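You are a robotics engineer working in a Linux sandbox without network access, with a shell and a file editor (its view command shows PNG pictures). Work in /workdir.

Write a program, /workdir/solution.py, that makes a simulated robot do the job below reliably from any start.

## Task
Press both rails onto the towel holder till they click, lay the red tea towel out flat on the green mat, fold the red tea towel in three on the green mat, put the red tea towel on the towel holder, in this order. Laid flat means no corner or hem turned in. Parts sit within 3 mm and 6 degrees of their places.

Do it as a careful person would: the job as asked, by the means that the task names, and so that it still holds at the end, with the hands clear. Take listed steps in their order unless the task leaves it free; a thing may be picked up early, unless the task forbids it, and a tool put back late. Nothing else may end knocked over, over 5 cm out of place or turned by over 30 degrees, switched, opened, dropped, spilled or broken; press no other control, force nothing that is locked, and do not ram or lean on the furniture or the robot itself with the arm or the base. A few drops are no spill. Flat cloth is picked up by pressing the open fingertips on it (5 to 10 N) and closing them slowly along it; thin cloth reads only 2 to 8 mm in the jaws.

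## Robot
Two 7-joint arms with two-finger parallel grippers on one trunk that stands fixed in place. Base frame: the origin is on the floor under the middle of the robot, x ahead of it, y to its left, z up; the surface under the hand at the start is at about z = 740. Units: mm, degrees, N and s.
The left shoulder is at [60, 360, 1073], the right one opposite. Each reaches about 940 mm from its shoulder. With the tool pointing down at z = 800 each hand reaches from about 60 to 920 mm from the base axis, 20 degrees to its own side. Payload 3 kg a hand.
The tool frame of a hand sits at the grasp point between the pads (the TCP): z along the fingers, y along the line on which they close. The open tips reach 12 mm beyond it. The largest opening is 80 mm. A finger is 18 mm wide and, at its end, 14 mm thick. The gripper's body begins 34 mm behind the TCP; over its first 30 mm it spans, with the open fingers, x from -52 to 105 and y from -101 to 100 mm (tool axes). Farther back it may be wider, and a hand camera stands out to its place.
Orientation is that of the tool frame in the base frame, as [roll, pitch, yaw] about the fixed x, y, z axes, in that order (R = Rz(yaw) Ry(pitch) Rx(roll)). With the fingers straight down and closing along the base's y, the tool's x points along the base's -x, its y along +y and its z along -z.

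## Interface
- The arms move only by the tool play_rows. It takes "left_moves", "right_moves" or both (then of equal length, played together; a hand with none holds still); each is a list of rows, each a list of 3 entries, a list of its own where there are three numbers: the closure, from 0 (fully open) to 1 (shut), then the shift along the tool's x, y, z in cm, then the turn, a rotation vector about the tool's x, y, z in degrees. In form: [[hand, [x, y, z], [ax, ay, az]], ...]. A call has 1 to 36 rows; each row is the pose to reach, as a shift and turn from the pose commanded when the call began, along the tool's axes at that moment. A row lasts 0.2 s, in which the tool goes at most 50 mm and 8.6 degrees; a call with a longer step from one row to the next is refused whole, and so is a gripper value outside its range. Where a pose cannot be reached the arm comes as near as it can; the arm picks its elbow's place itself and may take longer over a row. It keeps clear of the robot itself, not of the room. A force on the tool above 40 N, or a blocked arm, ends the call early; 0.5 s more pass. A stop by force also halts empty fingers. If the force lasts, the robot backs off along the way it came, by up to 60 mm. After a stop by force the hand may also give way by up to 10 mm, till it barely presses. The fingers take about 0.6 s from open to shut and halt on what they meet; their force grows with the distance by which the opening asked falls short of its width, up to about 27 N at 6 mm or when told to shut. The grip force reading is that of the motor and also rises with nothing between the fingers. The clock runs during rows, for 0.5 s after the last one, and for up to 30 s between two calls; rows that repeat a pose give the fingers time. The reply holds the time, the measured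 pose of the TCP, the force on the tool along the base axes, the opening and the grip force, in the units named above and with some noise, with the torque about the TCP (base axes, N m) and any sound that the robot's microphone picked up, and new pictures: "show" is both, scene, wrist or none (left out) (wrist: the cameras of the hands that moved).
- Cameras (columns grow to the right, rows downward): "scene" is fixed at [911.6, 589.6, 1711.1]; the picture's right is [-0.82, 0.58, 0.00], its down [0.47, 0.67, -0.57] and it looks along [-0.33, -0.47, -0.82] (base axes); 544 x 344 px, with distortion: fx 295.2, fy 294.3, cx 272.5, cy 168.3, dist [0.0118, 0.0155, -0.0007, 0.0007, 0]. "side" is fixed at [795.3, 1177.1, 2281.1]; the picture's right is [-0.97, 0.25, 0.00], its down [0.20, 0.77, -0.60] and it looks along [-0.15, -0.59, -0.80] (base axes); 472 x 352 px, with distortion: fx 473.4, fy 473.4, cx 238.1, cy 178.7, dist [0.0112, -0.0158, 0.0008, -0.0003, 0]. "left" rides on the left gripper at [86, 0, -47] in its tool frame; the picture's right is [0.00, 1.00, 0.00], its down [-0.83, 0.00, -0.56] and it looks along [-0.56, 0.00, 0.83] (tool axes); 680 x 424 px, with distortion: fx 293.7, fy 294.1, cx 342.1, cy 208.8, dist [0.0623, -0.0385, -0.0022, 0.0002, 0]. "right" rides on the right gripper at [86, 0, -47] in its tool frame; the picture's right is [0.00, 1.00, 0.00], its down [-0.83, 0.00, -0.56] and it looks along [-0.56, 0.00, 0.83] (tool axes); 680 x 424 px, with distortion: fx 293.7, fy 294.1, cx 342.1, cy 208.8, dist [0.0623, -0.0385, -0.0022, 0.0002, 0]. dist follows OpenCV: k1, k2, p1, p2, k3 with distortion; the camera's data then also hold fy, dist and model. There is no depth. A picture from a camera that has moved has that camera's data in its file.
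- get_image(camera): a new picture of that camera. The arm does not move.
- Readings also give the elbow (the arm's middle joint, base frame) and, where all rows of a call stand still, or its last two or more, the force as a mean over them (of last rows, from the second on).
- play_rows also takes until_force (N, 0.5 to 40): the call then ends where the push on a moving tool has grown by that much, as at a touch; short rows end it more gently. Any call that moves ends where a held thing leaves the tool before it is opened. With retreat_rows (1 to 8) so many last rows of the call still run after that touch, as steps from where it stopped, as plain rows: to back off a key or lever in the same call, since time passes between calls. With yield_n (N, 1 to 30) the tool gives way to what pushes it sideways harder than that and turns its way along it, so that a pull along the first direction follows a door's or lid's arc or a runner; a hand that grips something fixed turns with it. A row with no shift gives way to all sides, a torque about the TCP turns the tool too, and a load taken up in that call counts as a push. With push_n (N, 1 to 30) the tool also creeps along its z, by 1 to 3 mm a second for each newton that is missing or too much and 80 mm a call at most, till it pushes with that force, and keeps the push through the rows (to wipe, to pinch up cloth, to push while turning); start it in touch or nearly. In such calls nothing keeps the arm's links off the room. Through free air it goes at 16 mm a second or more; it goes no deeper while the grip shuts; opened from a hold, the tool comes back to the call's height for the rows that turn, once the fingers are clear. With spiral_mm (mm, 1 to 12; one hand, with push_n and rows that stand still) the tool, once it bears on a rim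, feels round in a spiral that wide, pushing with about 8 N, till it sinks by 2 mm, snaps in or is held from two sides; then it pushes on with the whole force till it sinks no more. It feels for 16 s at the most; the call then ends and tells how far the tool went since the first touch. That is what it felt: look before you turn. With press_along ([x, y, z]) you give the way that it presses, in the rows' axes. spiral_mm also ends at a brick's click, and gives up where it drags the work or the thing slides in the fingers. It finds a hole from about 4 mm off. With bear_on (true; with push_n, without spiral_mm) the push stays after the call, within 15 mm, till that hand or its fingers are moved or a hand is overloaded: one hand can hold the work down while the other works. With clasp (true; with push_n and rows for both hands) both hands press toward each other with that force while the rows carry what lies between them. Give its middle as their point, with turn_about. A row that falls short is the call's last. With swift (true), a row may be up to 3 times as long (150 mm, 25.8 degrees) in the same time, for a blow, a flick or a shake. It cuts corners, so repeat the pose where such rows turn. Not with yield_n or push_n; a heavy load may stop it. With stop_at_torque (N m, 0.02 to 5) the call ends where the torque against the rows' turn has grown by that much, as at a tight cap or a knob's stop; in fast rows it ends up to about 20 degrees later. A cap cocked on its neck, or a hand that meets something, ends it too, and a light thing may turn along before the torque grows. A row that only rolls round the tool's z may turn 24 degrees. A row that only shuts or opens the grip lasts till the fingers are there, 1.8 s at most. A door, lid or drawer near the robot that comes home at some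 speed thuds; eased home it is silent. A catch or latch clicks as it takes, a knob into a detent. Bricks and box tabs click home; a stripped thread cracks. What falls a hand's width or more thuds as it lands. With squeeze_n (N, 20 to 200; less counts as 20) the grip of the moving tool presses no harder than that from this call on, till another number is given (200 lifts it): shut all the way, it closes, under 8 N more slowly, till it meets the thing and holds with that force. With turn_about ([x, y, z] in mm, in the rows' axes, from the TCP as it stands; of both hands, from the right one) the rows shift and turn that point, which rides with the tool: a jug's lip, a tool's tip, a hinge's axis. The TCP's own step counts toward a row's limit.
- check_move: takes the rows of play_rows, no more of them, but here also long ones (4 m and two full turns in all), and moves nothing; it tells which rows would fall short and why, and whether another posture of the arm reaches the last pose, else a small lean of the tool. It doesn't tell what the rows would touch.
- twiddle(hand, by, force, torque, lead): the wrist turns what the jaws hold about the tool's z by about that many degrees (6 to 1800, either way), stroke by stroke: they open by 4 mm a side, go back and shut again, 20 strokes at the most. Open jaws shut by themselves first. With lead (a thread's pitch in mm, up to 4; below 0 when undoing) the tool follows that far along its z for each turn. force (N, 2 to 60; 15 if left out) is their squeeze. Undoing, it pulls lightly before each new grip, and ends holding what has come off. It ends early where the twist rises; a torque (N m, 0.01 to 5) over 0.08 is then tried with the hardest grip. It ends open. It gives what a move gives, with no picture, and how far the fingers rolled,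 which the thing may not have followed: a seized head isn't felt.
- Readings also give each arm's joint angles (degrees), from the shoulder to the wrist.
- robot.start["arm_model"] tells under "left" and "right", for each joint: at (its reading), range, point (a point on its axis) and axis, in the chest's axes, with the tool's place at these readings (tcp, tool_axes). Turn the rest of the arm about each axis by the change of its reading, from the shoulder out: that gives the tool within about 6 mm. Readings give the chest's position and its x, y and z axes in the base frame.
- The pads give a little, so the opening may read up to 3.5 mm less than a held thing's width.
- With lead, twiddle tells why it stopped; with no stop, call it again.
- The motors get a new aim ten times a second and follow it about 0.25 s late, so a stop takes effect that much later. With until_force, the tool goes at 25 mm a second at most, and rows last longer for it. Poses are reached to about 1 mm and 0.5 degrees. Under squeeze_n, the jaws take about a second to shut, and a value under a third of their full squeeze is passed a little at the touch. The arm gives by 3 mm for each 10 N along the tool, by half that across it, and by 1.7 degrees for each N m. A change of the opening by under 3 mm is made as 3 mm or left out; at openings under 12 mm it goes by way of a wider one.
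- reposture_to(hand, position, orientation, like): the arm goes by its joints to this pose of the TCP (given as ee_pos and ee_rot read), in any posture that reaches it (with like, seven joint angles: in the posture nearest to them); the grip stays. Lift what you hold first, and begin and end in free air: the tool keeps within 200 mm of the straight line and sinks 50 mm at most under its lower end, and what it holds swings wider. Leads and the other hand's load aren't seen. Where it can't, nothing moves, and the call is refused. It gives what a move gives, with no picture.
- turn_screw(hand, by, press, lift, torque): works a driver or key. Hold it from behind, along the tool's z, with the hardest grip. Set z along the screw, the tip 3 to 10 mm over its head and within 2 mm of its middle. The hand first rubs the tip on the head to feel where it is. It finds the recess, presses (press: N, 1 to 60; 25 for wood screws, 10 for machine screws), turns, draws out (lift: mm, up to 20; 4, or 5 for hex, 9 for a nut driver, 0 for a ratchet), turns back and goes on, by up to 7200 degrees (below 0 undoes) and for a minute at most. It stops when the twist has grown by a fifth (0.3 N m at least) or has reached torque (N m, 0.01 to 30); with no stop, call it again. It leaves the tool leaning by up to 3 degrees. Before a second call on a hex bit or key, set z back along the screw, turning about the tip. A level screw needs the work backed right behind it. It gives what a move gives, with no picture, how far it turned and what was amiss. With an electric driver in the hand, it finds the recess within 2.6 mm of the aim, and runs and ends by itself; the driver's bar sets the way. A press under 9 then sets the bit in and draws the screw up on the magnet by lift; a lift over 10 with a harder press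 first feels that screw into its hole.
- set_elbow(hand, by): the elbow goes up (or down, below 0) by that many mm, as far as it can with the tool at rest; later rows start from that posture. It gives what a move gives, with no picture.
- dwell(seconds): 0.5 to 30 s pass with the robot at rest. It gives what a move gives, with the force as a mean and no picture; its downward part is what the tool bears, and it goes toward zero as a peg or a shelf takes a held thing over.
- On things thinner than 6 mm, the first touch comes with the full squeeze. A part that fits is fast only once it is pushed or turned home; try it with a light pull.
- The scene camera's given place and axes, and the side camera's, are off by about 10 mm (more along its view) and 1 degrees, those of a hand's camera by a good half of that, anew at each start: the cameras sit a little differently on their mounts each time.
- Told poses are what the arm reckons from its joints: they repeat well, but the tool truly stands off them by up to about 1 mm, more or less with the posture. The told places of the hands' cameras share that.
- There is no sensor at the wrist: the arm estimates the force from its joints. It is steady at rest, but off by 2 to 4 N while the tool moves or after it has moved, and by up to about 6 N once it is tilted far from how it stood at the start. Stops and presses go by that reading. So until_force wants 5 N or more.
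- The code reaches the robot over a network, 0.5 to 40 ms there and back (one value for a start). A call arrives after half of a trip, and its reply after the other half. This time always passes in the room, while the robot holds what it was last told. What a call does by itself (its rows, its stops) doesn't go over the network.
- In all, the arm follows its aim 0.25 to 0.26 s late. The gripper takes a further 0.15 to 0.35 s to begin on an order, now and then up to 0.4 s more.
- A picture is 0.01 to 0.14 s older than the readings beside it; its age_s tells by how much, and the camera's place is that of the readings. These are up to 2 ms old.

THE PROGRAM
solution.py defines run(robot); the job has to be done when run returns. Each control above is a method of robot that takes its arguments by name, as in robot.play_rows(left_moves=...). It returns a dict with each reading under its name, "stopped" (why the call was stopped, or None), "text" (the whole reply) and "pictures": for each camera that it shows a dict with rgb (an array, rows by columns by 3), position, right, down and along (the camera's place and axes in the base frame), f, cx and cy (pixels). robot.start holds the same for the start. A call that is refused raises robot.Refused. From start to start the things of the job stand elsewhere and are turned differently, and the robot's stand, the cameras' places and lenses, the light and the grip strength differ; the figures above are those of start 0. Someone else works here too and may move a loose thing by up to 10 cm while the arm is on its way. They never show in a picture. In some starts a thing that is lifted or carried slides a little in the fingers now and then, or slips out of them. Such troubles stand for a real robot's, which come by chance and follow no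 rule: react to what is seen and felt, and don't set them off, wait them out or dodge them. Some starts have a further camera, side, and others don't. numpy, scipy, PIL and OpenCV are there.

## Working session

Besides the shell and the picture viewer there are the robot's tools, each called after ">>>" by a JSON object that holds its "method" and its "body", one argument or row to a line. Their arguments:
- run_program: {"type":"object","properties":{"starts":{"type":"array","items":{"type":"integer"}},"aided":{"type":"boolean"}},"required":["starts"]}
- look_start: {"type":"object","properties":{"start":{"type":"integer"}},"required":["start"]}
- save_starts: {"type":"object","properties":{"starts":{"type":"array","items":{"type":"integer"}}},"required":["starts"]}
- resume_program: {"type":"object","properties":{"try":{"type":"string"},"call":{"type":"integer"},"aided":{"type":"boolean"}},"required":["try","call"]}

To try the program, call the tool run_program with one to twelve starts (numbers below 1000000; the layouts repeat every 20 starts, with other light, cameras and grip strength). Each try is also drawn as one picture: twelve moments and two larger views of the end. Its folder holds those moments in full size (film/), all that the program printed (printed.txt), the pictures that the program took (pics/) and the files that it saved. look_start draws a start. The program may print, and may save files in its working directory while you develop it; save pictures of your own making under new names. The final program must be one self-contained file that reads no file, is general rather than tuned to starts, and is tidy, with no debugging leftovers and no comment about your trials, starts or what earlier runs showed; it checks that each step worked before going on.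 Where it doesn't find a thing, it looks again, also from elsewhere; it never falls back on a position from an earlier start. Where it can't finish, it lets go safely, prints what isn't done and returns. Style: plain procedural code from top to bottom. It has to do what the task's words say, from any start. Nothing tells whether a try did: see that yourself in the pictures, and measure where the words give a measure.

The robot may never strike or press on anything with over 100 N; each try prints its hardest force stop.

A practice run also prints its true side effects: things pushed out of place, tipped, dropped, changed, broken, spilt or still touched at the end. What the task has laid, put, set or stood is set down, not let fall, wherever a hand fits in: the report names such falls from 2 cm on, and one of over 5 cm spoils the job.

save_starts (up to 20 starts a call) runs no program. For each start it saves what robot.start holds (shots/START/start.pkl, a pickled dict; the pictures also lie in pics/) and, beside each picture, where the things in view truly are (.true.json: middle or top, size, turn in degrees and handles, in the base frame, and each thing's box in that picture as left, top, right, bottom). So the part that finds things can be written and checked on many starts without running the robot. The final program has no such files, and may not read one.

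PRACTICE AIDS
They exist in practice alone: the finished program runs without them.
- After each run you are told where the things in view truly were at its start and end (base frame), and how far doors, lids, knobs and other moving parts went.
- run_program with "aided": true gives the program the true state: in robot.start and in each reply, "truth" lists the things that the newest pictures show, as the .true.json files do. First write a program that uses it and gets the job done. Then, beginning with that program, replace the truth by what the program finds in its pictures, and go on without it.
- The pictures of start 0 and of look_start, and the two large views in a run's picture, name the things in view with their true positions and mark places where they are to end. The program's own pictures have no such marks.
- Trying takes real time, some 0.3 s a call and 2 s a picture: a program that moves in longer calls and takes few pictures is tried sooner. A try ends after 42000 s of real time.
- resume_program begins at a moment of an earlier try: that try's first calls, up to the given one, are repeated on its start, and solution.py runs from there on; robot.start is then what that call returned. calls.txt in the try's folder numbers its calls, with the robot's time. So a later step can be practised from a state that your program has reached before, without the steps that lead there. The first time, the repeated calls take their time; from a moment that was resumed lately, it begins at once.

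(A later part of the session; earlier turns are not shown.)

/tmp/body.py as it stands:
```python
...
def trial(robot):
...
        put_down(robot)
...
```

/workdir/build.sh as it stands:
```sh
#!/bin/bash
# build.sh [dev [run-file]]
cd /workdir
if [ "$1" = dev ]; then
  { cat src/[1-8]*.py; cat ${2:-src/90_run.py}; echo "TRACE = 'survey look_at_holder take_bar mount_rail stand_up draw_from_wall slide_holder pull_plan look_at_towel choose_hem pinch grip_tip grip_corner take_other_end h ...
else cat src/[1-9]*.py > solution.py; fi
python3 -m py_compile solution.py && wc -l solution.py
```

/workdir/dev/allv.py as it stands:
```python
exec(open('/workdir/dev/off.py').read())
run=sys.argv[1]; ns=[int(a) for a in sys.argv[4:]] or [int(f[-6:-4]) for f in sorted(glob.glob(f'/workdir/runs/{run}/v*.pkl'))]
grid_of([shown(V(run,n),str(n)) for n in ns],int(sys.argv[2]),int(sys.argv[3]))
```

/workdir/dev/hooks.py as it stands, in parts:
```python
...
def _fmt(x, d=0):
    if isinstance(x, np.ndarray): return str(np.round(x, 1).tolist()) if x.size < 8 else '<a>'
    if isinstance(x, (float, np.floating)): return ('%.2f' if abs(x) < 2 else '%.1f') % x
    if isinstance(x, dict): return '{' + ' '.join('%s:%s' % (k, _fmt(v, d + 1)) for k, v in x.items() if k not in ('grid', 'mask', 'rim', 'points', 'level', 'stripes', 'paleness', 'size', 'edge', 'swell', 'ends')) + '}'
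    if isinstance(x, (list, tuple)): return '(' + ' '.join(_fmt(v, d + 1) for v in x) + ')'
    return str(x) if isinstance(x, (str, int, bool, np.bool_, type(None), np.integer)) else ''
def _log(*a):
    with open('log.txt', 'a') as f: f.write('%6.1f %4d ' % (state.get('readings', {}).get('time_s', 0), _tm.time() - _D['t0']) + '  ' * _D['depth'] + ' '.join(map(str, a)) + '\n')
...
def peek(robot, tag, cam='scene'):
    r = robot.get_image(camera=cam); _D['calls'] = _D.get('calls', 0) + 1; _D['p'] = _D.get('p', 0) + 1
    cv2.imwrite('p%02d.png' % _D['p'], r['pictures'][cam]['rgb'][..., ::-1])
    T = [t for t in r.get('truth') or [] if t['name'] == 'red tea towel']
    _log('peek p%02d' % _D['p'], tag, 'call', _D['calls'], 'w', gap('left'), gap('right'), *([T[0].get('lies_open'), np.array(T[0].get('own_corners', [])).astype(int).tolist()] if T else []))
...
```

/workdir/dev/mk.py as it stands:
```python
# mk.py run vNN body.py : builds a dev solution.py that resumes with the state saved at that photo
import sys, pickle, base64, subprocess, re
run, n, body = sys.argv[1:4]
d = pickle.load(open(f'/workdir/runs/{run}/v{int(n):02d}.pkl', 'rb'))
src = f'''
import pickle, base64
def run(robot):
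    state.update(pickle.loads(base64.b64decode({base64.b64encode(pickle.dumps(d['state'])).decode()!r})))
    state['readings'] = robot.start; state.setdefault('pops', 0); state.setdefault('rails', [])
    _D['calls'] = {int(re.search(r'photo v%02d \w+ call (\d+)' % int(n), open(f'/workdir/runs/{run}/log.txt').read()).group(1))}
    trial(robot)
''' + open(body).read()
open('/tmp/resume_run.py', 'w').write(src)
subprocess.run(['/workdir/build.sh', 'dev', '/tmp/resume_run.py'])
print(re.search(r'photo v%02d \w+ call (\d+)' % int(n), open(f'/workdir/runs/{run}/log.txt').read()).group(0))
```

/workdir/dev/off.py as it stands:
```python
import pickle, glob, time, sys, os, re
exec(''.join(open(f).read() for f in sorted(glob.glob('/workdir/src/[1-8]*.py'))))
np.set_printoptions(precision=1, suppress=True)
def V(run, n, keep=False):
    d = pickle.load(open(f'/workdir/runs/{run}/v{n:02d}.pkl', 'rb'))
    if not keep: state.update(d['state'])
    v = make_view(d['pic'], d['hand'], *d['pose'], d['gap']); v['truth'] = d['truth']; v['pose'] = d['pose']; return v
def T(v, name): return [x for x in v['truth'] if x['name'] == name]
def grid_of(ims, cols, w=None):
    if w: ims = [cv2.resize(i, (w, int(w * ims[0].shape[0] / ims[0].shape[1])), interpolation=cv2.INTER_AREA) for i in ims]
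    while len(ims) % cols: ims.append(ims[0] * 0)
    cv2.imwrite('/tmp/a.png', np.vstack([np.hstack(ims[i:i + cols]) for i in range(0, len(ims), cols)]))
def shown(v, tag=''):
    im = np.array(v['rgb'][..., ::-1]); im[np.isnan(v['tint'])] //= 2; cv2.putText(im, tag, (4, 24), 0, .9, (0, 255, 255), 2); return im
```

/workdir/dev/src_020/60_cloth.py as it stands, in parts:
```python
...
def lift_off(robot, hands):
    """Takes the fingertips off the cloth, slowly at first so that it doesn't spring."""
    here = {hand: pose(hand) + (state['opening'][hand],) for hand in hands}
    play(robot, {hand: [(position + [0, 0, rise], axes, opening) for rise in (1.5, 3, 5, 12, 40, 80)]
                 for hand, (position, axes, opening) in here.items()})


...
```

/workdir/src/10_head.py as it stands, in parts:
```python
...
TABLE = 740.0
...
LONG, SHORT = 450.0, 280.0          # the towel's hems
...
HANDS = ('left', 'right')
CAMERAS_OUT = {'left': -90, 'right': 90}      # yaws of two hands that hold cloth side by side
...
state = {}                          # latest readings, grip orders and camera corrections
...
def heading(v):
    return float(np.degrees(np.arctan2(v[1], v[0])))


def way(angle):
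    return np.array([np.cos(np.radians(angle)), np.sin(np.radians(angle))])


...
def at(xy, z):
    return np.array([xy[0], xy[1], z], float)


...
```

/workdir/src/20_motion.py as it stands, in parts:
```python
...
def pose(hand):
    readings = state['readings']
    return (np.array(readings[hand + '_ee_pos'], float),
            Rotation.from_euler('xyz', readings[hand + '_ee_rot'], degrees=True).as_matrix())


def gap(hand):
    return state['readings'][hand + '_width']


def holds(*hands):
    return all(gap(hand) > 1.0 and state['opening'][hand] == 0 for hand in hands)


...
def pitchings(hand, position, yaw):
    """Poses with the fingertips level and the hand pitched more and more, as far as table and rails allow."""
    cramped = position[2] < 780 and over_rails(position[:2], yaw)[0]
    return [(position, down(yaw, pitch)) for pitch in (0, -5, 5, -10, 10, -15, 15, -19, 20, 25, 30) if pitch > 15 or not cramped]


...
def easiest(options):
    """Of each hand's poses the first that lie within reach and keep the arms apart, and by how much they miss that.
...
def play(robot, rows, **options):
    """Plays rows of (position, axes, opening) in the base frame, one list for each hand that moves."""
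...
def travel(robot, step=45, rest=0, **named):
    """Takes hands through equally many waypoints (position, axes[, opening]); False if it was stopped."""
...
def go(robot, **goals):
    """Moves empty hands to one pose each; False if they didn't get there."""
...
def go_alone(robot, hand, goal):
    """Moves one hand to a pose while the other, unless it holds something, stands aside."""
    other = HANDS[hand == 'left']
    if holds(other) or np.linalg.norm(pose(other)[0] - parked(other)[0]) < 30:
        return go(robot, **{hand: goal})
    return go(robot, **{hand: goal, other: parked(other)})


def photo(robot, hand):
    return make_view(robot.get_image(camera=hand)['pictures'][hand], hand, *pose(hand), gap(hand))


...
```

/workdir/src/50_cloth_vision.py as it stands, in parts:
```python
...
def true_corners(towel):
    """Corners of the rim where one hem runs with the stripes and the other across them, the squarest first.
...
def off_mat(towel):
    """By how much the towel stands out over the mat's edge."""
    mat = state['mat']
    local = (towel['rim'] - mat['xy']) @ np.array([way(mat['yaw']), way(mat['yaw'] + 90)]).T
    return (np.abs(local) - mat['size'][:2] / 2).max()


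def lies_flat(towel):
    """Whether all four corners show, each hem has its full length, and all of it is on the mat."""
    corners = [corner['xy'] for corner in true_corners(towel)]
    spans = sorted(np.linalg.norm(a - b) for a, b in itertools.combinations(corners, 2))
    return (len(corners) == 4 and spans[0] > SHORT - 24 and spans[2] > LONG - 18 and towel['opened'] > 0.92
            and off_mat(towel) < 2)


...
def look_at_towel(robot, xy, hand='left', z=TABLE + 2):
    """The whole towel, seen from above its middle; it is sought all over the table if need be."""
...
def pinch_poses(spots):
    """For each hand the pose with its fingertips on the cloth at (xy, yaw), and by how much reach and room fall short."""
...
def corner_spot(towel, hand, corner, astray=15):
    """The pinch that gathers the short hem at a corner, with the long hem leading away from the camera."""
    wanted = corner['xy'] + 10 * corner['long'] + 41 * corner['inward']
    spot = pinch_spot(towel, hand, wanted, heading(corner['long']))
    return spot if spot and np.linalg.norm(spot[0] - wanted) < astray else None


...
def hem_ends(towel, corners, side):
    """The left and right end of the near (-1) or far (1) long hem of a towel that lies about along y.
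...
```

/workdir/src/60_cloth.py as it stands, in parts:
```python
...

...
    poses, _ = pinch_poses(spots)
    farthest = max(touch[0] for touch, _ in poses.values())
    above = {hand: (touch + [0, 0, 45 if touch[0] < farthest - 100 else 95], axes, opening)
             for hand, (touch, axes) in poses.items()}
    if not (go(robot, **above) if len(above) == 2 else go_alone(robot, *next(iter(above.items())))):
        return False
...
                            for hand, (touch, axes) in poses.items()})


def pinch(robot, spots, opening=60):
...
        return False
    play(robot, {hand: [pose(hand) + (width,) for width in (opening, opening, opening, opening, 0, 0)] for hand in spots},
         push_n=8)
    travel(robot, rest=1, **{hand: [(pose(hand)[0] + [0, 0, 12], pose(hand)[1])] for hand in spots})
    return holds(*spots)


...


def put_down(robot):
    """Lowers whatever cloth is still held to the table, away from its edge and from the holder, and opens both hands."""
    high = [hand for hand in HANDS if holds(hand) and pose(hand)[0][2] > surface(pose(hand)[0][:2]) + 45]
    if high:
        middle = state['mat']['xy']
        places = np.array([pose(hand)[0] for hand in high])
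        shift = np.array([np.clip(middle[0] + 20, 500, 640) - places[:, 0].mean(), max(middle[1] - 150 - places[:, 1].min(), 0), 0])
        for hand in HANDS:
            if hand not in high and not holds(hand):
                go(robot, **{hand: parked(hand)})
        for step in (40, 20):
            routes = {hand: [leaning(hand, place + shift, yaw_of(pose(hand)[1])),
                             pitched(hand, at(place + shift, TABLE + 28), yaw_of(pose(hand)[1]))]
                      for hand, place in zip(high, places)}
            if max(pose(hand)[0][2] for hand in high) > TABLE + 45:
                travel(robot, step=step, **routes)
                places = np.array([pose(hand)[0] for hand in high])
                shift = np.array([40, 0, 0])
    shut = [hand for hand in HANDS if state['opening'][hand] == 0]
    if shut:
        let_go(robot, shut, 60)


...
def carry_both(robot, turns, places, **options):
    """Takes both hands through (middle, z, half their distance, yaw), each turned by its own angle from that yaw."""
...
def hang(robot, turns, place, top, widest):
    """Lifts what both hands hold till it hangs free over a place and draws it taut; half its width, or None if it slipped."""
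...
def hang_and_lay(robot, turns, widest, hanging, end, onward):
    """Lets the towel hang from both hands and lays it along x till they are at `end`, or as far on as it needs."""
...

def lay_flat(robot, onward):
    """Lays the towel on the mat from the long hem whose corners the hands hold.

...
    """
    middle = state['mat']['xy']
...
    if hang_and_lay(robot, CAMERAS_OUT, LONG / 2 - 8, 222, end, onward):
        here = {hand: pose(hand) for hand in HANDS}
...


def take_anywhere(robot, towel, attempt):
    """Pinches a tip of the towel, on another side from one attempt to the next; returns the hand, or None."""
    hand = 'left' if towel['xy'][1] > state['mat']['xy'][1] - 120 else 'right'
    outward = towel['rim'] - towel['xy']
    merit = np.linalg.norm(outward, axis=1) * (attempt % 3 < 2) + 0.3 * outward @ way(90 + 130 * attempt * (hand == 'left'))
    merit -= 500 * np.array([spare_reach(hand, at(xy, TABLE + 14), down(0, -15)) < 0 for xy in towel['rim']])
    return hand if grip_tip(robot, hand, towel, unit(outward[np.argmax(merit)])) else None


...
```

View /tmp/a.png

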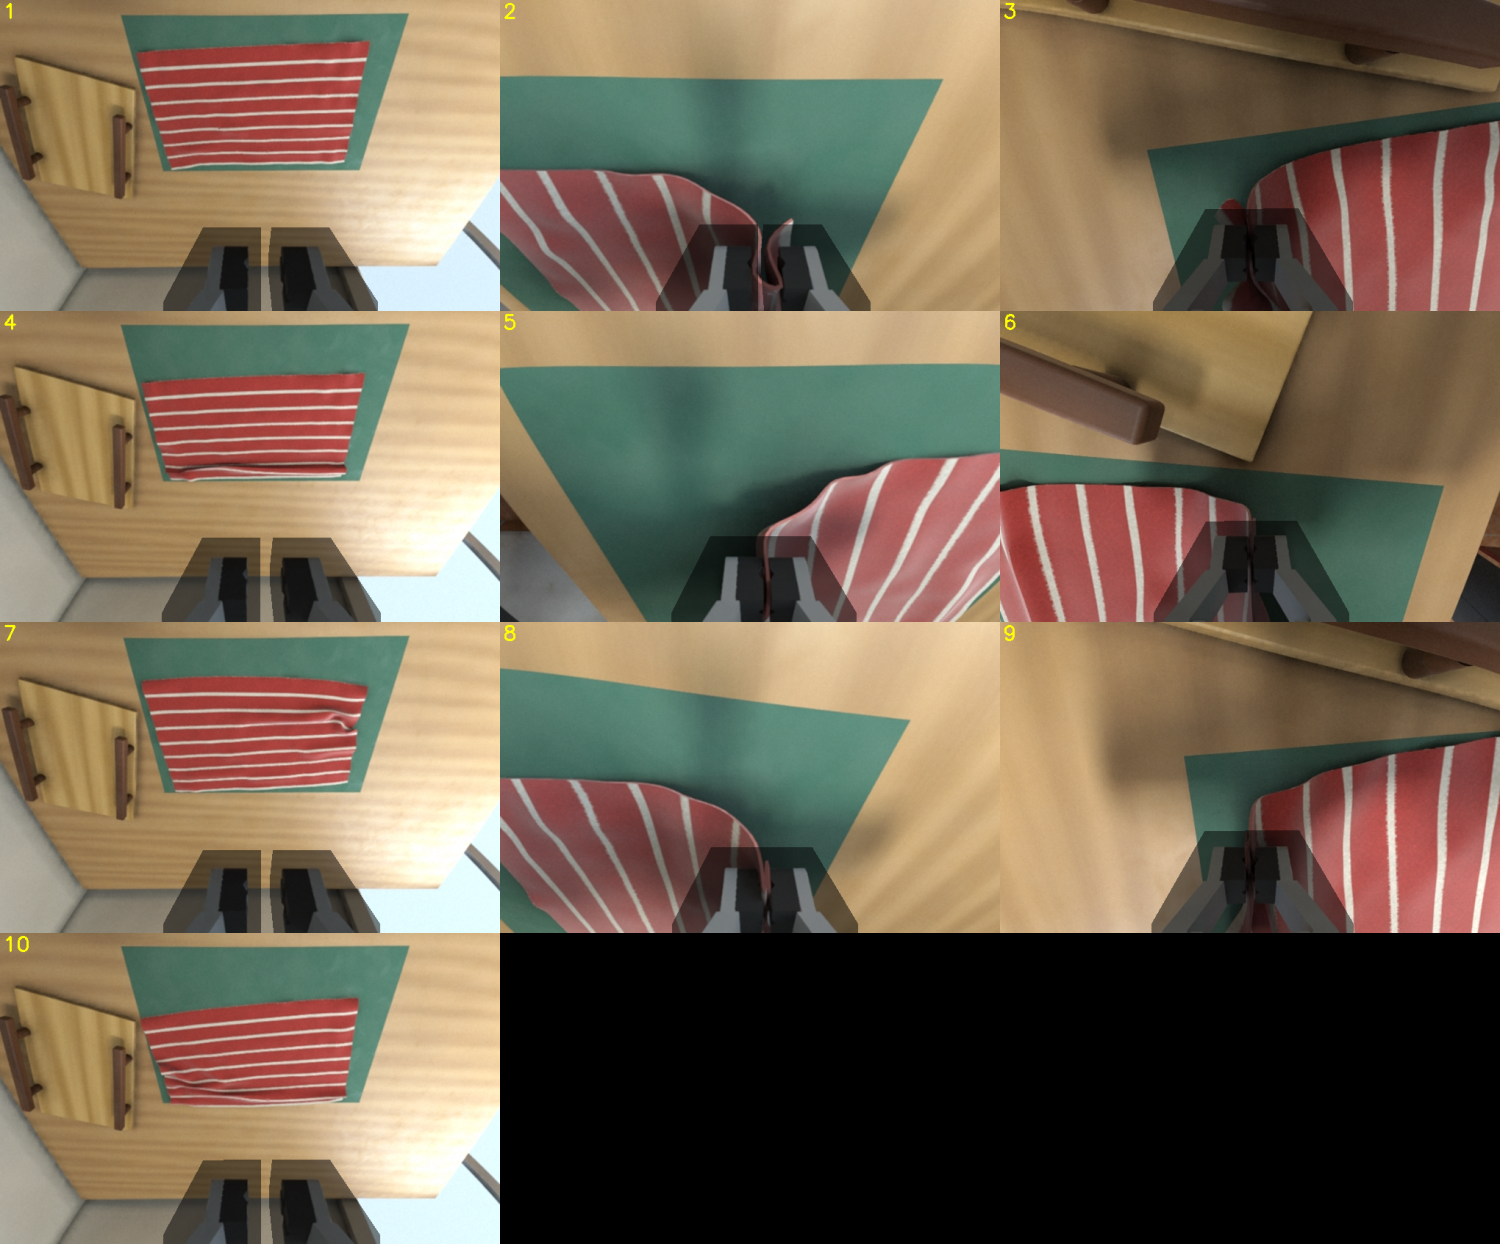

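```bash
cd /workdir; python3 - <<'E'
p='src/60_cloth.py'; s=open(p).read()
a=s.index('def pinch(robot'); b=s.index('def put_down')
s=s[:a]+'''def touch_down(robot, spots, opening):
    """Brings the open fingertips down to the cloth at (xy, yaw)."""
    poses, _ = pinch_poses(spots)
    farthest = max(touch[0] for touch, _ in poses.values())
    above = {hand: (touch + [0, 0, 45 if touch[0] < farthest - 100 else 95], axes, opening)
             for hand, (touch, axes) in poses.items()}
    if not (go(robot, **above) if len(above) == 2 else go_alone(robot, *next(iter(above.items())))):
        return False
    return travel(robot, **{hand: [(touch + [0, 0, rise], axes) for rise in (30, 18, 8, 0)]
                            for hand, (touch, axes) in poses.items()})


def pinch(robot, spots, opening=60):
    """Presses the open fingertips on the cloth and shuts them along it."""
    if not touch_down(robot, spots, opening):
        return False
    play(robot, {hand: [pose(hand) + (width,) for width in (opening, opening, opening, opening, 0, 0)] for hand in spots},
         push_n=8)
    travel(robot, rest=1, **{hand: [(pose(hand)[0] + [0, 0, 12], pose(hand)[1])] for hand in spots})
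    return holds(*spots)


def drag(robot, spots, shift):
    """Presses the open fingertips on the cloth and slides it over the mat."""
    if touch_down(robot, spots, 60):
        steps = np.r_[0, 0, 0, 0, np.linspace(0.05, 1, 9), 1]
        play(robot, {hand: [(pose(hand)[0] + s * at(shift, 0), pose(hand)[1], 60) for s in steps] for hand in spots}, push_n=7)
    lift_off(robot, spots)


'''+s[b:]
a=s.index('def lay_flat'); b=s.index('def take_anywhere')
s=s[:a]+'''def lay_flat(robot, onward):
    """Lays the towel on the mat from the long hem whose corners the hands hold.

    The pinches leave a pleat in that hem, which comes out as the towel is then dragged back by the other one.
    """
    middle = state['mat']['xy']
    end = middle + [onward * 148 + np.clip((540 - middle[0]) / 5, -12, 16), 8]
    if hang_and_lay(robot, CAMERAS_OUT, LONG / 2 - 8, 222, end, onward):
        here = {hand: pose(hand) for hand in HANDS}
        play(robot, {hand: [(position + [onward * shift, 0, rise], axes, 60) for shift, rise in
                            ((0, 0), (6, 0), (14, 1), (20, 3), (20, 20), (20, 60))] for hand, (position, axes) in here.items()})
        drag(robot, {hand: (position[:2] - [onward * 162, side * 14], CAMERAS_OUT[hand])
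                     for side, (hand, (position, _)) in zip((1, -1), here.items())}, -onward * 80 * way(0))


'''+s[b:]
open(p,'w').write(s)
E
cat > dev/body_lay.py <<'E'
_drag = drag
def drag(robot, *a):
    peek(robot, 'released'); _drag(robot, *a)
def trial(robot):
    for side in SIDES:
        towel = look_at_towel(robot, np.array([632., -110]))
        _log('FLAT', lies_flat(towel), off_mat(towel), towel['opened'])
        spots = {hand: corner_spot(towel, hand, end, 70) for hand, end in zip(HANDS, hem_ends(towel, true_corners(towel), side))}
        if pinch(robot, spots): lay_flat(robot, side)
        put_down(robot)
    towel = look_at_towel(robot, np.array([632., -110]))
    _log('FLAT', lies_flat(towel), off_mat(towel), towel['opened'])
E
{ echo "SIDES = (-1, 1, -1, 1)"; cat dev/body_lay.py; } > /tmp/body.py; python3 dev/mk.py 016_start14 04 /tmp/body.py
python3 - <<'E'
exec(open('/workdir/dev/off.py').read())
state['rails']=[]
for mx in (420,470,520,620):
  for my in (-105,-5,45):
    for on in (-1,1):
        end=np.array([mx+on*148+np.clip((540-mx)/5,-12,16),my+8])
        o,m=easiest({h:pitchings(h,at(end+[0,s*215],755),CAMERAS_OUT[h]) for h,s in zip(HANDS,(1,-1))})
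        print(mx,my,on,end,round(m),end=' | ')
    print()
E
```

```text
1484 solution.py
photo v04 left call 115
420 -105 -1 [288. -97.] 43 | 420 -105 1 [584. -97.] 0 | 
420 -5 -1 [288.   3.] 0 | 420 -5 1 [584.   3.] 0 | 
420 45 -1 [288.  53.] 20 | 420 45 1 [584.  53.] 0 | 
470 -105 -1 [336. -97.] 6 | 470 -105 1 [632. -97.] 0 | 
470 -5 -1 [336.   3.] 0 | 470 -5 1 [632.   3.] 0 | 
470 45 -1 [336.  53.] 0 | 470 45 1 [632.  53.] 0 | 
520 -105 -1 [376. -97.] 0 | 520 -105 1 [672. -97.] 0 | 
520 -5 -1 [376.   3.] 0 | 520 -5 1 [672.   3.] 0 | 
520 45 -1 [376.  53.] 0 | 520 45 1 [672.  53.] 0 | 
620 -105 -1 [460. -97.] 0 | 620 -105 1 [756. -97.] 0 | 
620 -5 -1 [460.   3.] 0 | 620 -5 1 [756.   3.] 0 | 
620 45 -1 [460.  53.] 0 | 620 45 1 [756.  53.] 0 | 
```

>>> {"method": "resume_program", "body": {
  "try": "016_start14",
  "call": 115,
  "aided": true
}}

```text
start 14: the program ran to its end; ended at 406 s after 62 calls; force stops 0; side effects: none; picture: runs/040_start14/film.png
truly, at the start (base frame, mm): towel holder middle [693.0, -396.0, 754.0], turned -107.0 degrees; side rail middle [682.0, -431.0, 778.0], turned -107.0 degrees; side rail middle [703.0, -362.0, 778.0], turned -107.0 degrees; red tea towel middle [539.0, 270.0, 762.0], its own corners [[579.0, 259.0, 742.0], [608.0, 164.0, 769.0], [431.0, 311.0, 743.0], [599.0, 388.0, 751.0]], 24% lying open; green mat top [620.0, -105.0, 740.0], turned -90.0 degrees; towel holder top [693.0, -396.0, 754.0], turned -107.0 degrees
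truly, at the end (base frame, mm): towel holder middle [694.0, -518.0, 754.0], turned -107.0 degrees; side rail middle [665.0, -614.0, 778.0], turned -107.0 degrees; side rail middle [723.0, -422.0, 778.0], turned -107.0 degrees; red tea towel middle [603.0, -103.0, 744.0], its own corners [[718.0, 98.0, 741.0], [524.0, 114.0, 741.0], [528.0, -326.0, 743.0], [669.0, -324.0, 741.0]], 73% lying open; green mat top [620.0, -105.0, 740.0], turned -90.0 degrees; towel holder top [694.0, -518.0, 754.0], turned -107.0 degrees
```

```bash
cd /workdir; grep -E "FLAT|photo|peek|push_n|pinch (True|False)|Trace|Error" runs/040_start14/log.txt | cut -c1-200; python3 dev/allv.py 040_start14 3 500
```

```text
 255.0    4   photo v01 left call 117 0.98 [[763, 105, 741], [493, 92, 741], [510, -350, 741], [783, -335, 744]]
 255.0    4 FLAT True -9.292651081241274 0.9292857142857143
 266.8   81   ! call 120 {'push_n': 8} l [536.5, 79.9, 753.8] F[0.1, -1.8, 8.0] w3.5 r [559.8, -307.7, 756.2] F[0.1, 1.0, 8.2] w4.0 miss 2  []
 268.5   95 < pinch True w 3.0 3.5
 280.0  193   peek p01 released call 126 w 60.5 59.8 0.81 [[665, 111, 741], [507, 106, 741], [459, -330, 744], [659, -333, 744]]
 287.1  235   ! call 129 {'push_n': 7} l [701.5, 86.9, 753.8] F[-3.5, -0.6, 7.3] w59.5 r [702.4, -276.3, 756.1] F[-1.1, -1.4, 7.6] w59.8 miss 2  []
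 292.7  259   photo v02 left call 132 0.91 [[746, 109, 741], [516, 107, 741], [503, -330, 741], [738, -334, 743]]
 292.7  260 FLAT False -25.898371010344306 0.8688571428571429
 304.7  356   ! call 135 {'push_n': 8} l [700.3, 91.9, 754.2] F[0.4, -0.1, 7.0] w4.2 r [696.5, -318.5, 756.2] F[0.2, -1.4, 8.4] w4.0 miss 2  []
 306.2  371 < pinch True w 2.5 2.5
 317.8  483   peek p02 released call 141 w 59.5 60.2 0.75 [[756, 122, 741], [549, 122, 741], [589, -316, 741], [757, -286, 743]]
 324.8  529   ! call 144 {'push_n': 7} l [515.7, 94.8, 753.8] F[2.0, 1.7, 6.6] w59.5 r [515.4, -285.6, 755.6] F[4.0, -1.9, 7.0] w60.5 miss 2  []
 330.3  553   photo v03 left call 147 0.81 [[732, 117, 761], [468, 121, 741], [507, -315, 741], [703, -271, 762]]
 330.3  553 FLAT False -18.647074837349663 0.7479107142857143
 342.1  637   ! call 150 {'push_n': 8} l [510.1, 111.4, 754.1] F[1.7, -1.1, 6.7] w3.0 r [541.9, -295.8, 757.1] F[-0.7, 0.3, 8.7] w3.8 miss 1  []
 343.0  646 < pinch True w 3.0 3.2
 356.4  788   peek p03 released call 156 w 59.8 59.8 0.74 [[663, 107, 756], [510, 116, 741], [482, -326, 744], [615, -329, 757]]
 363.7  830   ! call 159 {'push_n': 7} l [702.2, 96.9, 753.9] F[-2.5, -0.3, 5.8] w60.0 r [701.8, -287.1, 755.7] F[-2.0, -1.2, 7.4] w60.0 miss 1  []
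 369.2  855   photo v04 left call 162 0.85 [[746, 108, 747], [547, 117, 743], [486, -319, 741], [699, -326, 758]]
 369.2  855 FLAT False -21.749697983672093 0.8045714285714286
 381.1  939   ! call 165 {'push_n': 8} l [701.8, 97.2, 753.7] F[-2.6, 0.8, 8.0] w12.2 r [659.4, -311.2, 756.5] F[0.5, -1.8, 9.3] w4.5 miss 2  []
 382.1  951 < pinch True w 12.0 3.5
 393.6 1068   peek p04 released call 171 w 60.0 60.0 0.74 [[768, 110, 741], [582, 115, 741], [589, -326, 741], [729, -323, 741]]
 400.7 1111   ! call 174 {'push_n': 7} l [515.3, 97.7, 753.4] F[1.9, -1.0, 6.9] w60.2 r [516.5, -286.5, 755.4] F[3.6, -0.7, 6.8] w60.0 miss 3  []
 406.3 1137   photo v05 left call 177 0.73 [[718, 98, 741], [524, 114, 741], [528, -326, 743], [669, -324, 741]]
 406.3 1137 FLAT False -27.23924616711605 0.6838035714285714
```

View /tmp/a.png

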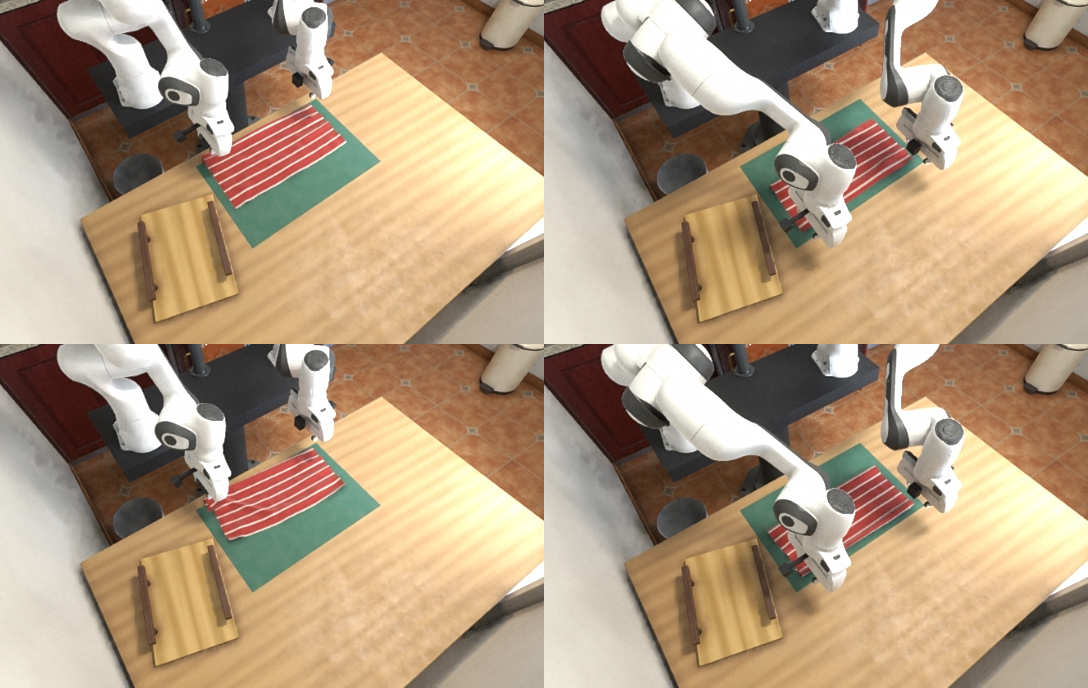

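```bash
cd /workdir; python3 - <<'E'
exec(open('/workdir/dev/off.py').read())
ims=[]
for n in (1,2,3,4):
    p=cv2.imread(f'/workdir/runs/040_start14/p{n:02d}.png'); print(p.shape)
    ims.append(p)
grid_of(ims,2)
E
sed -n '/def smooth_out/,/^def put_down/p;/^def lay_flat/,/^def take/p;/^def hang_and_lay/,/^def lay_flat/p' dev/src_020/60_cloth.py | head -70; sed -n 36,56p runs/016_start14/log.txt | cut -c1-220
```

```text
(344, 544, 3)
(344, 544, 3)
(344, 544, 3)
(344, 544, 3)
def smooth_out(robot, outward, opening=62):
    """Opens the pinches with the fingertips pressed on the cloth, so that the outer ones draw the pleats out."""
    rows = {}
    for hand, toward in outward.items():
        position, axes = pose(hand)
        slide = (opening / 2 + 6) * at(way(nearest_turn(yaw_of(axes) + 90, heading(toward))), 0)
        rows[hand] = [(position + s * slide, axes, width * opening) for s, width in
                      ((0, 0), (0, 0.25), (0.25, 0.5), (0.5, 0.75), (0.75, 1), (1, 1), (1, 1), (1, 1))]
    play(robot, rows, push_n=5)
    lift_off(robot, outward)


def put_down(robot):
def hang_and_lay(robot, turns, widest, hanging, end, onward):
    """Lets the towel hang from both hands, and lays it along x till they are at `end`; False if it slipped."""
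    begin = np.array([np.clip(end[0] - onward * (hanging + 70), 270, 850), end[1]])
    half = hang(robot, turns, begin, TABLE + hanging + 50, widest)
    if not half:
        return False
    laid = carry_both(robot, turns, [
        (begin + [onward * 8, 0], TABLE + hanging + 28, half, 0), (end - [onward * 45, 0], TABLE + 37, half, 0),
        (end - [onward * 12, 0], TABLE + 26, half - 1, 0), (end, TABLE + 15, half - 4, 0)], step=35)
    return laid and all(holds(hand) for hand in HANDS)


def shake_out(robot, towel, attempt):
    """Hangs the towel by a tip, so that a corner comes lowest, then lays it stretched between those two."""
    middle = state['mat']['xy']
    hand = 'left' if towel['xy'][1] > middle[1] - 120 else 'right'
    outward = towel['rim'] - towel['xy']
    merit = np.linalg.norm(outward, axis=1) + 0.3 * outward @ way(90 + 130 * attempt * (hand == 'left'))
    for corner in true_corners(towel):
        merit += 80 * (np.linalg.norm(towel['rim'] - corner['xy'], axis=1) < 15)
    merit -= 500 * np.array([spare_reach(hand, at(xy, TABLE + 14), down(0, -15)) < 0 for xy in towel['rim']])
    if not grip_tip(robot, hand, towel, unit(outward[np.argmax(merit)])):
        return
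    at_hem = hand == 'left' and gap(hand) < 3.8 and attempt % 2 == 0
    begin = hang_and_trail(robot, hand)
    if begin is not None and not at_hem:
        put_down(robot)
        towel = hand == 'left' and look_at_towel(robot, begin + [0, 230])
        begin = hang_and_trail(robot, 'left') if towel and grip_tip(robot, 'left', towel, way(-90)) else None
    if begin is None:
        return
    towel = spot_towel(look(robot, 'right', begin + [0, 90], 0, 400))
    if towel and grip_tip(robot, 'right', towel, way(-90)):
        turns = {'left': 0, 'right': yaw_of(pose('right')[1]) - between_hands()[2]}
        hang_and_lay(robot, turns, 250, 280, np.array([max(middle[0] + 130, 660), middle[1] + 80]), 1)


def lay_by_hem(robot, hem):
    """Takes a hem near both ends and lays the towel out from it, on the mat if it is a long one; returns its place."""
    grips, middle = hem['grips'], state['mat']['xy']
    if not pinch(robot, {hand: grip['spot'] for hand, grip in grips.items()},
                 {hand: 28 * grip['away'] for hand, grip in grips.items()}):
        return None
    onward = -np.sign(hem['inward'] @ way(between_hands()[2]))
    if hem['length'] == LONG:
        widest, hanging = 180, 270
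        end = middle + [onward * (SHORT / 2 - 20) + np.clip((520 - middle[0]) / 8, -10, 10), 4 if hem['clean'] else 15]
        outward = {'left': way(90), 'right': way(-90)}
    else:
        widest, hanging = 140, 385
        end = np.array([750 if onward > 0 else max(middle[0] - 150, 380), middle[1] / 2 + 30])
        outward = {hand: onward * way(0) for hand in HANDS}
    if not hang_and_lay(robot, {hand: grip['turn'] for hand, grip in grips.items()}, widest, hanging, end, onward):
        return None
    smooth_out(robot, outward)
    return end

 220.4  651   photo v03 left call 104 0.97 [[746, 112, 742], [475, 105, 741], [487, -303, 741], [749, -326, 743]]
 220.4  651 < look_at_towel {xy:[613.6, -109.2] opened:0.91 cut_off:False} w 14.2 14.5
 220.4  651 > lies_flat ()
 220.4  651 < lies_flat False w 14.2 14.5
 220.4  651 > choose_hem ([490.0, -105.1] 0)
 220.4  651 < choose_hem {length:450.0 span:433.3 inward:[-1.0, 0.0] clean:True exposed:1.00 grips:{left:{xy:[730.5, 65.9] yaw:-0.84 turn:0.00 away:[-0.0, -1.0]} right:{xy:[729.0, -277.6] yaw:-15.6 turn:0.00 away:[0.3, 1
 220.4  651 > lay_by_hem ({length:450.0 span:433.3 inward:[-1.0, 0.0] clean:True exposed:1.00 grips:{left:{xy:[730.5, 65.9] yaw:-0.84 turn:0.00 away:[-0.0, -1.0]} right:{xy:[729.0, -277.6] yaw:-1
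 220.4  651   > pinch ({left:([730.5, 65.9] -0.84) right:([729.0, -277.6] -15.6)} {left:[-0.4, -28.0] right:[7.5, 27.0]})
 231.6  705     ! call 107 {'push_n': 8} l [731.4, 38.3, 753.7] F[1.4, -0.3, 6.7] w3.0 r [737.4, -250.8, 754.3] F[0.2, -2.0, 8.5] w3.0 miss 2  []
 232.5  711     ! call 108 {} l [729.7, 38.5, 760.3] F[2.3, 1.1, -1.4] w3.0 r [736.2, -250.8, 762.4] F[0.8, -1.1, 2.0] w3.0 miss 6  []
 232.5  711   < pinch True w 3.0 3.0
 232.5  711   > hang_and_lay ({left:0.00 right:0.00} 180 270 [750.0, -105.1] 1.00)
 237.9  749     ! call 110 {'until_force': 5} l [410.1, 57.3, 1060.3] F[1.7, -3.9, -1.9] w3.0 r [410.9, -266.4, 1060.7] F[1.7, 1.9, 0.5] w3.0 miss 19 stopped in row 5 (left hand): the force on the tool changed by as much
 237.9  749     stretched False 162
 241.4  777   < hang_and_lay True w 3.0 3.0
 241.4  777   > smooth_out ({left:[0.0, 1.0] right:[0.0, -1.0]})
 248.4  825     ! call 112 {'push_n': 5} l [750.8, 89.1, 754.1] F[0.1, -0.5, 3.2] w62.0 r [748.7, -298.9, 754.3] F[-0.9, 1.3, 6.2] w62.0 miss 2  []
 250.8  836   < smooth_out None w 62.0 62.0
 250.8  836 < lay_by_hem [750.0, -105.1] w 62.0 62.0
 250.8  836 > look_at_towel ([640.0, -65.1])
 253.8  843   photo v04 left call 115 0.98 [[763, 105, 741], [493, 92, 741], [510, -350, 741], [783, -335, 744]]
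```

View /tmp/a.png

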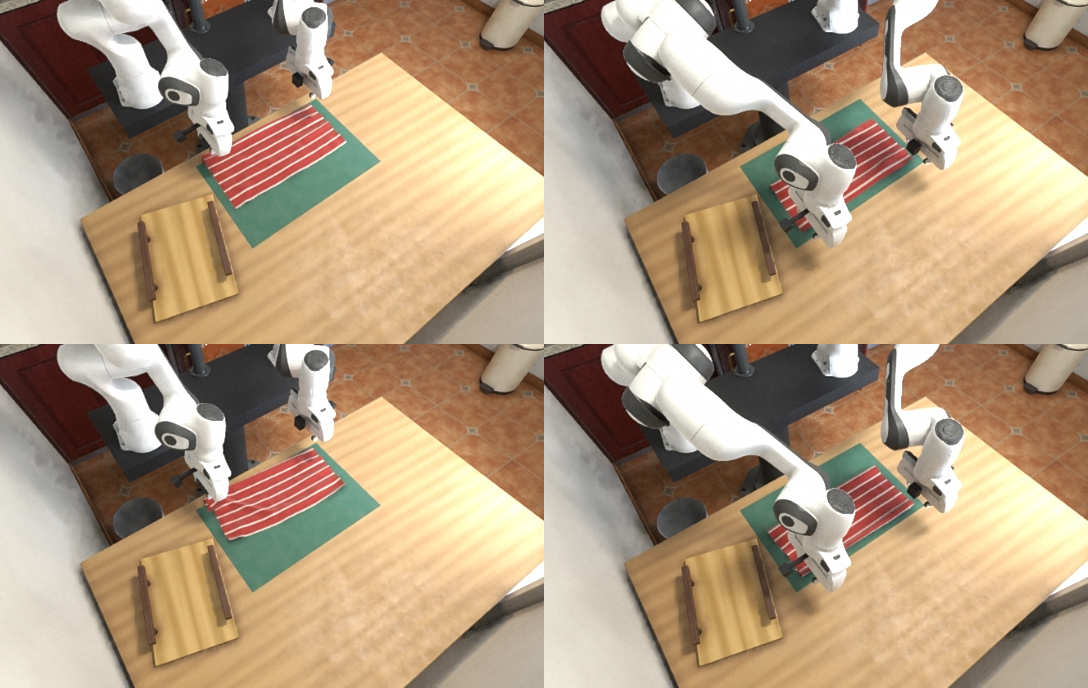

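```bash
cd /workdir; python3 - <<'E'
import re,glob
for f in sorted(glob.glob('runs/01[3-9]_start*/log.txt')+glob.glob('runs/020_start*/log.txt')):
    L=open(f).read().splitlines(); out=[]; last=None; pend=None
    for l in L:
        m=re.search(r'photo (v\d+) \w+ call \d+ ([\d.]+)',l)
        if m:
            last=m.group(2)
            if pend: out.append(pend+'>'+last+'('+m.group(1)+')'); pend=None
        m=re.search(r'> lay_by_hem \(\{length:(\d+)\S* span:(\d+).*?clean:(\w+)',l)
        if m: pend=('L' if m.group(1)=='450' else 'S')+m.group(2)+('c' if m.group(3)=='True' else '')+':'+str(last)
        if '> shake_out' in l: out.append('sh')
        if 'lies_flat True' in l: out.append('FLAT')
    if out: print(f.split('/')[1],' '.join(out))
E
sed -n '/^def hem_grip/,/^def fold/p;/^def choose_hem/,/^def [a-z]/p' dev/src_020/50_cloth_vision.py | head -90
```

```text
013_start0 sh sh sh sh sh
013_start14 sh sh sh sh sh
013_start19 sh sh sh sh sh
013_start2 sh sh sh sh sh sh sh
013_start4 sh sh sh sh sh sh sh sh
013_start6 sh sh sh sh sh sh sh sh
013_start7 sh sh sh sh sh sh sh
013_start8 sh sh sh sh sh sh sh
013_start9 sh sh sh sh sh sh
016_start14 L393:0.73>0.92(v02) L435c:0.92>0.97(v03) L433c:0.97>0.98(v04) FLAT
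020_start20 sh S210c:0.46>0.56(v23) S224:0.56>0.57(v24) S224:0.57>0.53(v25) sh sh sh S291:0.33>0.27(v42) sh sh S216:0.42>0.82(v53) L388c:0.82>0.75(v55) S267c:0.75>0.84(v56)
020_start21 sh
020_start22 sh S188:0.5>0.65(v32) L385c:0.65>0.65(v33) S180c:0.65>0.68(v34) sh L404c:0.6>0.93(v38) L437c:0.93>0.98(v39) FLAT sh S206:0.25>0.26(v60) sh S216:0.52>0.94(v65) L406:0.94>0.85(v66) L405:0.85>0.87(v67) S255:0.87>0.89(v68)
020_start23 sh sh
020_start24 sh S215:0.53>0.63(v21) S219:0.63>0.16(v22) sh sh sh sh L411c:0.66>0.87(v43) L441c:0.87>0.9(v44) L442c:0.9>0.88(v45) L421c:0.88>0.83(v46) S235c:0.83>0.87(v47) L416c:0.87>0.91(v49) L421:0.91>0.89(v50)
020_start25 sh S252:0.54>0.33(v18) sh S187:0.53>0.55(v24) sh sh sh sh S229:0.51>0.93(v39) L380:0.93>0.79(v40) L341:0.79>0.72(v41) S276c:0.72>0.74(v42) S263:0.74>0.83(v44) L371:0.83>0.77(v45)
020_start27 sh S207:0.52>0.79(v20) L382:0.79>0.8(v21) L388c:0.8>0.84(v22) S238:0.84>0.72(v23) S263c:0.72>0.79(v25) L328c:0.79>0.66(v26) S263c:0.66>0.98(v27) L383:0.98>0.78(v28) S266c:0.78>0.7(v29) S262:0.7>0.94(v30) L426:0.94>0.9(v32) L345:0.9>0.31(v33)
020_start30 sh S204:0.52>0.67(v19) S192c:0.67>0.71(v20) S262:0.71>0.69(v21) sh S218c:0.5>0.82(v26) L402:0.82>0.88(v27) L410c:0.88>0.89(v28) S267c:0.89>0.93(v29) L402:0.93>0.92(v30) L430c:0.92>0.88(v31) S265c:0.88>0.88(v32) L414:0.88>0.81(v33) L396c:0.81>0.83(v34)
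020_start33 sh L395c:0.63>0.85(v20) L446c:0.85>0.96(v21) FLAT S273c:0.41>0.41(v24) S278c:0.41>0.71(v25) S263c:0.71>0.9(v26) L409:0.9>0.79(v27) L384c:0.79>0.78(v28) S272c:0.78>0.78(v29) L350c:0.78>0.76(v31) L353c:0.76>0.45(v32) sh sh S207:0.44>0.63(v40) sh sh S229c:0.51>0.79(v47)
020_start38 sh S221:0.44>0.74(v23) L405:0.74>0.89(v25) L396c:0.89>0.84(v26) S271c:0.84>0.92(v27) L387:0.92>0.88(v29) L396c:0.88>0.87(v30) S270c:0.87>0.88(v31) L364:0.88>0.66(v33) S262:0.66>0.91(v34) L401c:0.91>0.88(v36) S270c:0.88>0.77(v37) L351:0.77>0.7(v39) sh
def hem_grips(towel, hem):
    """How hard it is to take the hem, and for each hand a pinch along the stripes at one end; None if it can't be done.

    A grip's `turn` is the hand's yaw once the hem runs along y, and `away` leads from the corner into the cloth.
    """
    choices = []
    for ends in (hem['ends'], hem['ends'][::-1]):
        yaw = nearest_turn(heading(ends[0]['xy'] - ends[1]['xy']) - 90, 0, 360)
        grips = {}
        for hand, end, side in zip(HANDS, ends, (-1, 1)):
            turn = side * (90 if hem['length'] == SHORT else 180 * (side * yaw < -45))
            square = nearest_turn(heading(end['long']) + 90, yaw + turn)
            wanted = end['xy'] + 42 * end['long'] + 10 * end['inward']
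            spot = abs(yaw) < 125 and pinch_spot(towel, hand, wanted, square, 30, 0.6)
            if spot:
                grips[hand] = {'spot': spot, 'turn': turn + spot[1] - square, 'astray': np.linalg.norm(spot[0] - wanted),
                               'away': way(nearest_turn(spot[1] + 90, heading(end['long'])))}
        if len(grips) == 2:
            miss = pinch_poses({hand: grip['spot'] for hand, grip in grips.items()})[1]
            if miss < 25 and np.linalg.norm(grips['left']['spot'][0] - grips['right']['spot'][0]) > 0.55 * hem['length']:
                choices.append((miss + 0.05 * abs(yaw) + 0.3 * sum(grip['astray'] for grip in grips.values()), grips))
    return min(choices, key=lambda choice: choice[0]) if choices else None


def choose_hem(towel, last_held, long_lays):
def choose_hem(towel, last_held, long_lays):
    """The hem most likely to open the towel when it hangs from it, with its grips; None if there is none."""
    """The hem most likely to open the towel when it hangs from it, with its grips; None if there is none."""
    hems = []
    hems = []
    for hem in hems_of(towel):
    for hem in hems_of(towel):
        merit = 200 * min(hem['span'] / hem['length'], 0.97) + 30 * hem['clean'] + 40 * hem['exposed']
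        merit = 200 * min(hem['span'] / hem['length'], 0.97) + 30 * hem['clean'] + 40 * hem['exposed']
        if last_held is not None:
        if last_held is not None:
            merit += 0.1 * min(np.linalg.norm((hem['ends'][0]['xy'] + hem['ends'][1]['xy']) / 2 - last_held), SHORT)
            merit += 0.1 * min(np.linalg.norm((hem['ends'][0]['xy'] + hem['ends'][1]['xy']) / 2 - last_held), SHORT)
        if hem['length'] == LONG:
        if hem['length'] == LONG:
            merit += 70 - 30 * long_lays if towel['opened'] > 0.66 or hem['clean'] and hem['span'] > 0.85 * LONG else -70
            merit += 70 - 30 * long_lays if towel['opened'] > 0.66 or hem['clean'] and hem['span'] > 0.85 * LONG else -70
        hems.append((merit, hem))
        hems.append((merit, hem))
    for merit, hem in sorted(hems, key=lambda item: -item[0]):
    for merit, hem in sorted(hems, key=lambda item: -item[0]):
        taken = merit > 150 and hem_grips(towel, hem)
        taken = merit > 150 and hem_grips(towel, hem)
        if taken:
        if taken:
            return dict(hem, grips=taken[1])
            return dict(hem, grips=taken[1])
    return None
    return None
```

```bash
cd /workdir; cat > dev/body_film.py <<'E'
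def snap(robot, tag):
    _log('TAG', tag, *[_fmt(pose(h)[0]) for h in HANDS], gap('left'), gap('right')); photo(robot, 'left'); photo(robot, 'right')
def trial(robot):
    side = 1
    towel = look_at_towel(robot, np.array([632., -110]))
    ends = hem_ends(towel, true_corners(towel), side)
    spots = {hand: (end['xy'] + 10 * end['long'] + depth * end['inward'], heading(end['long'])) for hand, end, depth in zip(HANDS, ends, (41, 33))}
    pinch(robot, spots, 56)
    snap(robot, 'pinched')
    end = np.array([700., -100]); begin = end - [272, 0]
    half = hang(robot, CAMERAS_OUT, begin, TABLE + 277, LONG / 2 - 8)
    _log('half', half); snap(robot, 'hanging'); peek(robot, 'hanging')
    carry_both(robot, CAMERAS_OUT, [(begin + [12, 0], TABLE + 236, half, 0), (end - [0, 0], TABLE + 62, half, 0)], step=35)
    snap(robot, 'high'); peek(robot, 'high')
    carry_both(robot, CAMERAS_OUT, [(end, TABLE + 15, half, 0)], step=15)
    snap(robot, 'down')
    here = {hand: pose(hand) for hand in HANDS}
    play(robot, {hand: [(position, axes, 70)] * 2 for hand, (position, axes) in here.items()})
    snap(robot, 'open')
    play(robot, {hand: [(position + [0, 0, z], axes, 70) for z in (20, 50)] for hand, (position, axes) in here.items()})
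    snap(robot, 'up')
    towel = look_at_towel(robot, np.array([632., -110]))
E
cat > dev/strip.py <<'E'
# strip.py run first last cols: crops round the fingers, left camera above right
exec(open('/workdir/dev/off.py').read())
run=sys.argv[1]; a,b=int(sys.argv[2]),int(sys.argv[3]); rows=[]
for k in (0,1):
    ims=[]
    for n in range(a+k,b+1,2):
        im=np.array(V(run,n)['rgb'][...,::-1])[150:424,190:490]; im=np.clip(255*(im/255.)**0.75,0,255).astype(np.uint8).copy()
        cv2.putText(im,str(n),(4,20),0,.6,(0,255,255),2); ims.append(im)
    rows.append(np.hstack(ims))
cv2.imwrite('/tmp/a.png',np.vstack(rows))
E
python3 dev/mk.py 016_start14 04 dev/body_film.py
```

```text
1493 solution.py
photo v04 left call 115
```

>>> {"method": "resume_program", "body": {
  "try": "016_start14",
  "call": 115,
  "aided": true
}}

```text
start 14: the program ran to its end; ended at 286 s after 28 calls; force stops 0; side effects: none; picture: runs/041_start14/film.png
truly, at the start (base frame, mm): towel holder middle [693.0, -396.0, 754.0], turned -107.0 degrees; side rail middle [682.0, -431.0, 778.0], turned -107.0 degrees; side rail middle [703.0, -362.0, 778.0], turned -107.0 degrees; red tea towel middle [539.0, 270.0, 762.0], its own corners [[579.0, 259.0, 742.0], [608.0, 164.0, 769.0], [431.0, 311.0, 743.0], [599.0, 388.0, 751.0]], 24% lying open; green mat top [620.0, -105.0, 740.0], turned -90.0 degrees; towel holder top [693.0, -396.0, 754.0], turned -107.0 degrees
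truly, at the end (base frame, mm): towel holder middle [694.0, -518.0, 754.0], turned -107.0 degrees; side rail middle [665.0, -614.0, 778.0], turned -107.0 degrees; side rail middle [723.0, -422.0, 778.0], turned -107.0 degrees; red tea towel middle [617.0, -96.0, 743.0], its own corners [[741.0, 123.0, 741.0], [496.0, 125.0, 741.0], [488.0, -316.0, 741.0], [732.0, -315.0, 742.0]], 90% lying open; green mat top [620.0, -105.0, 740.0], turned -90.0 degrees; towel holder top [694.0, -518.0, 754.0], turned -107.0 degrees
```

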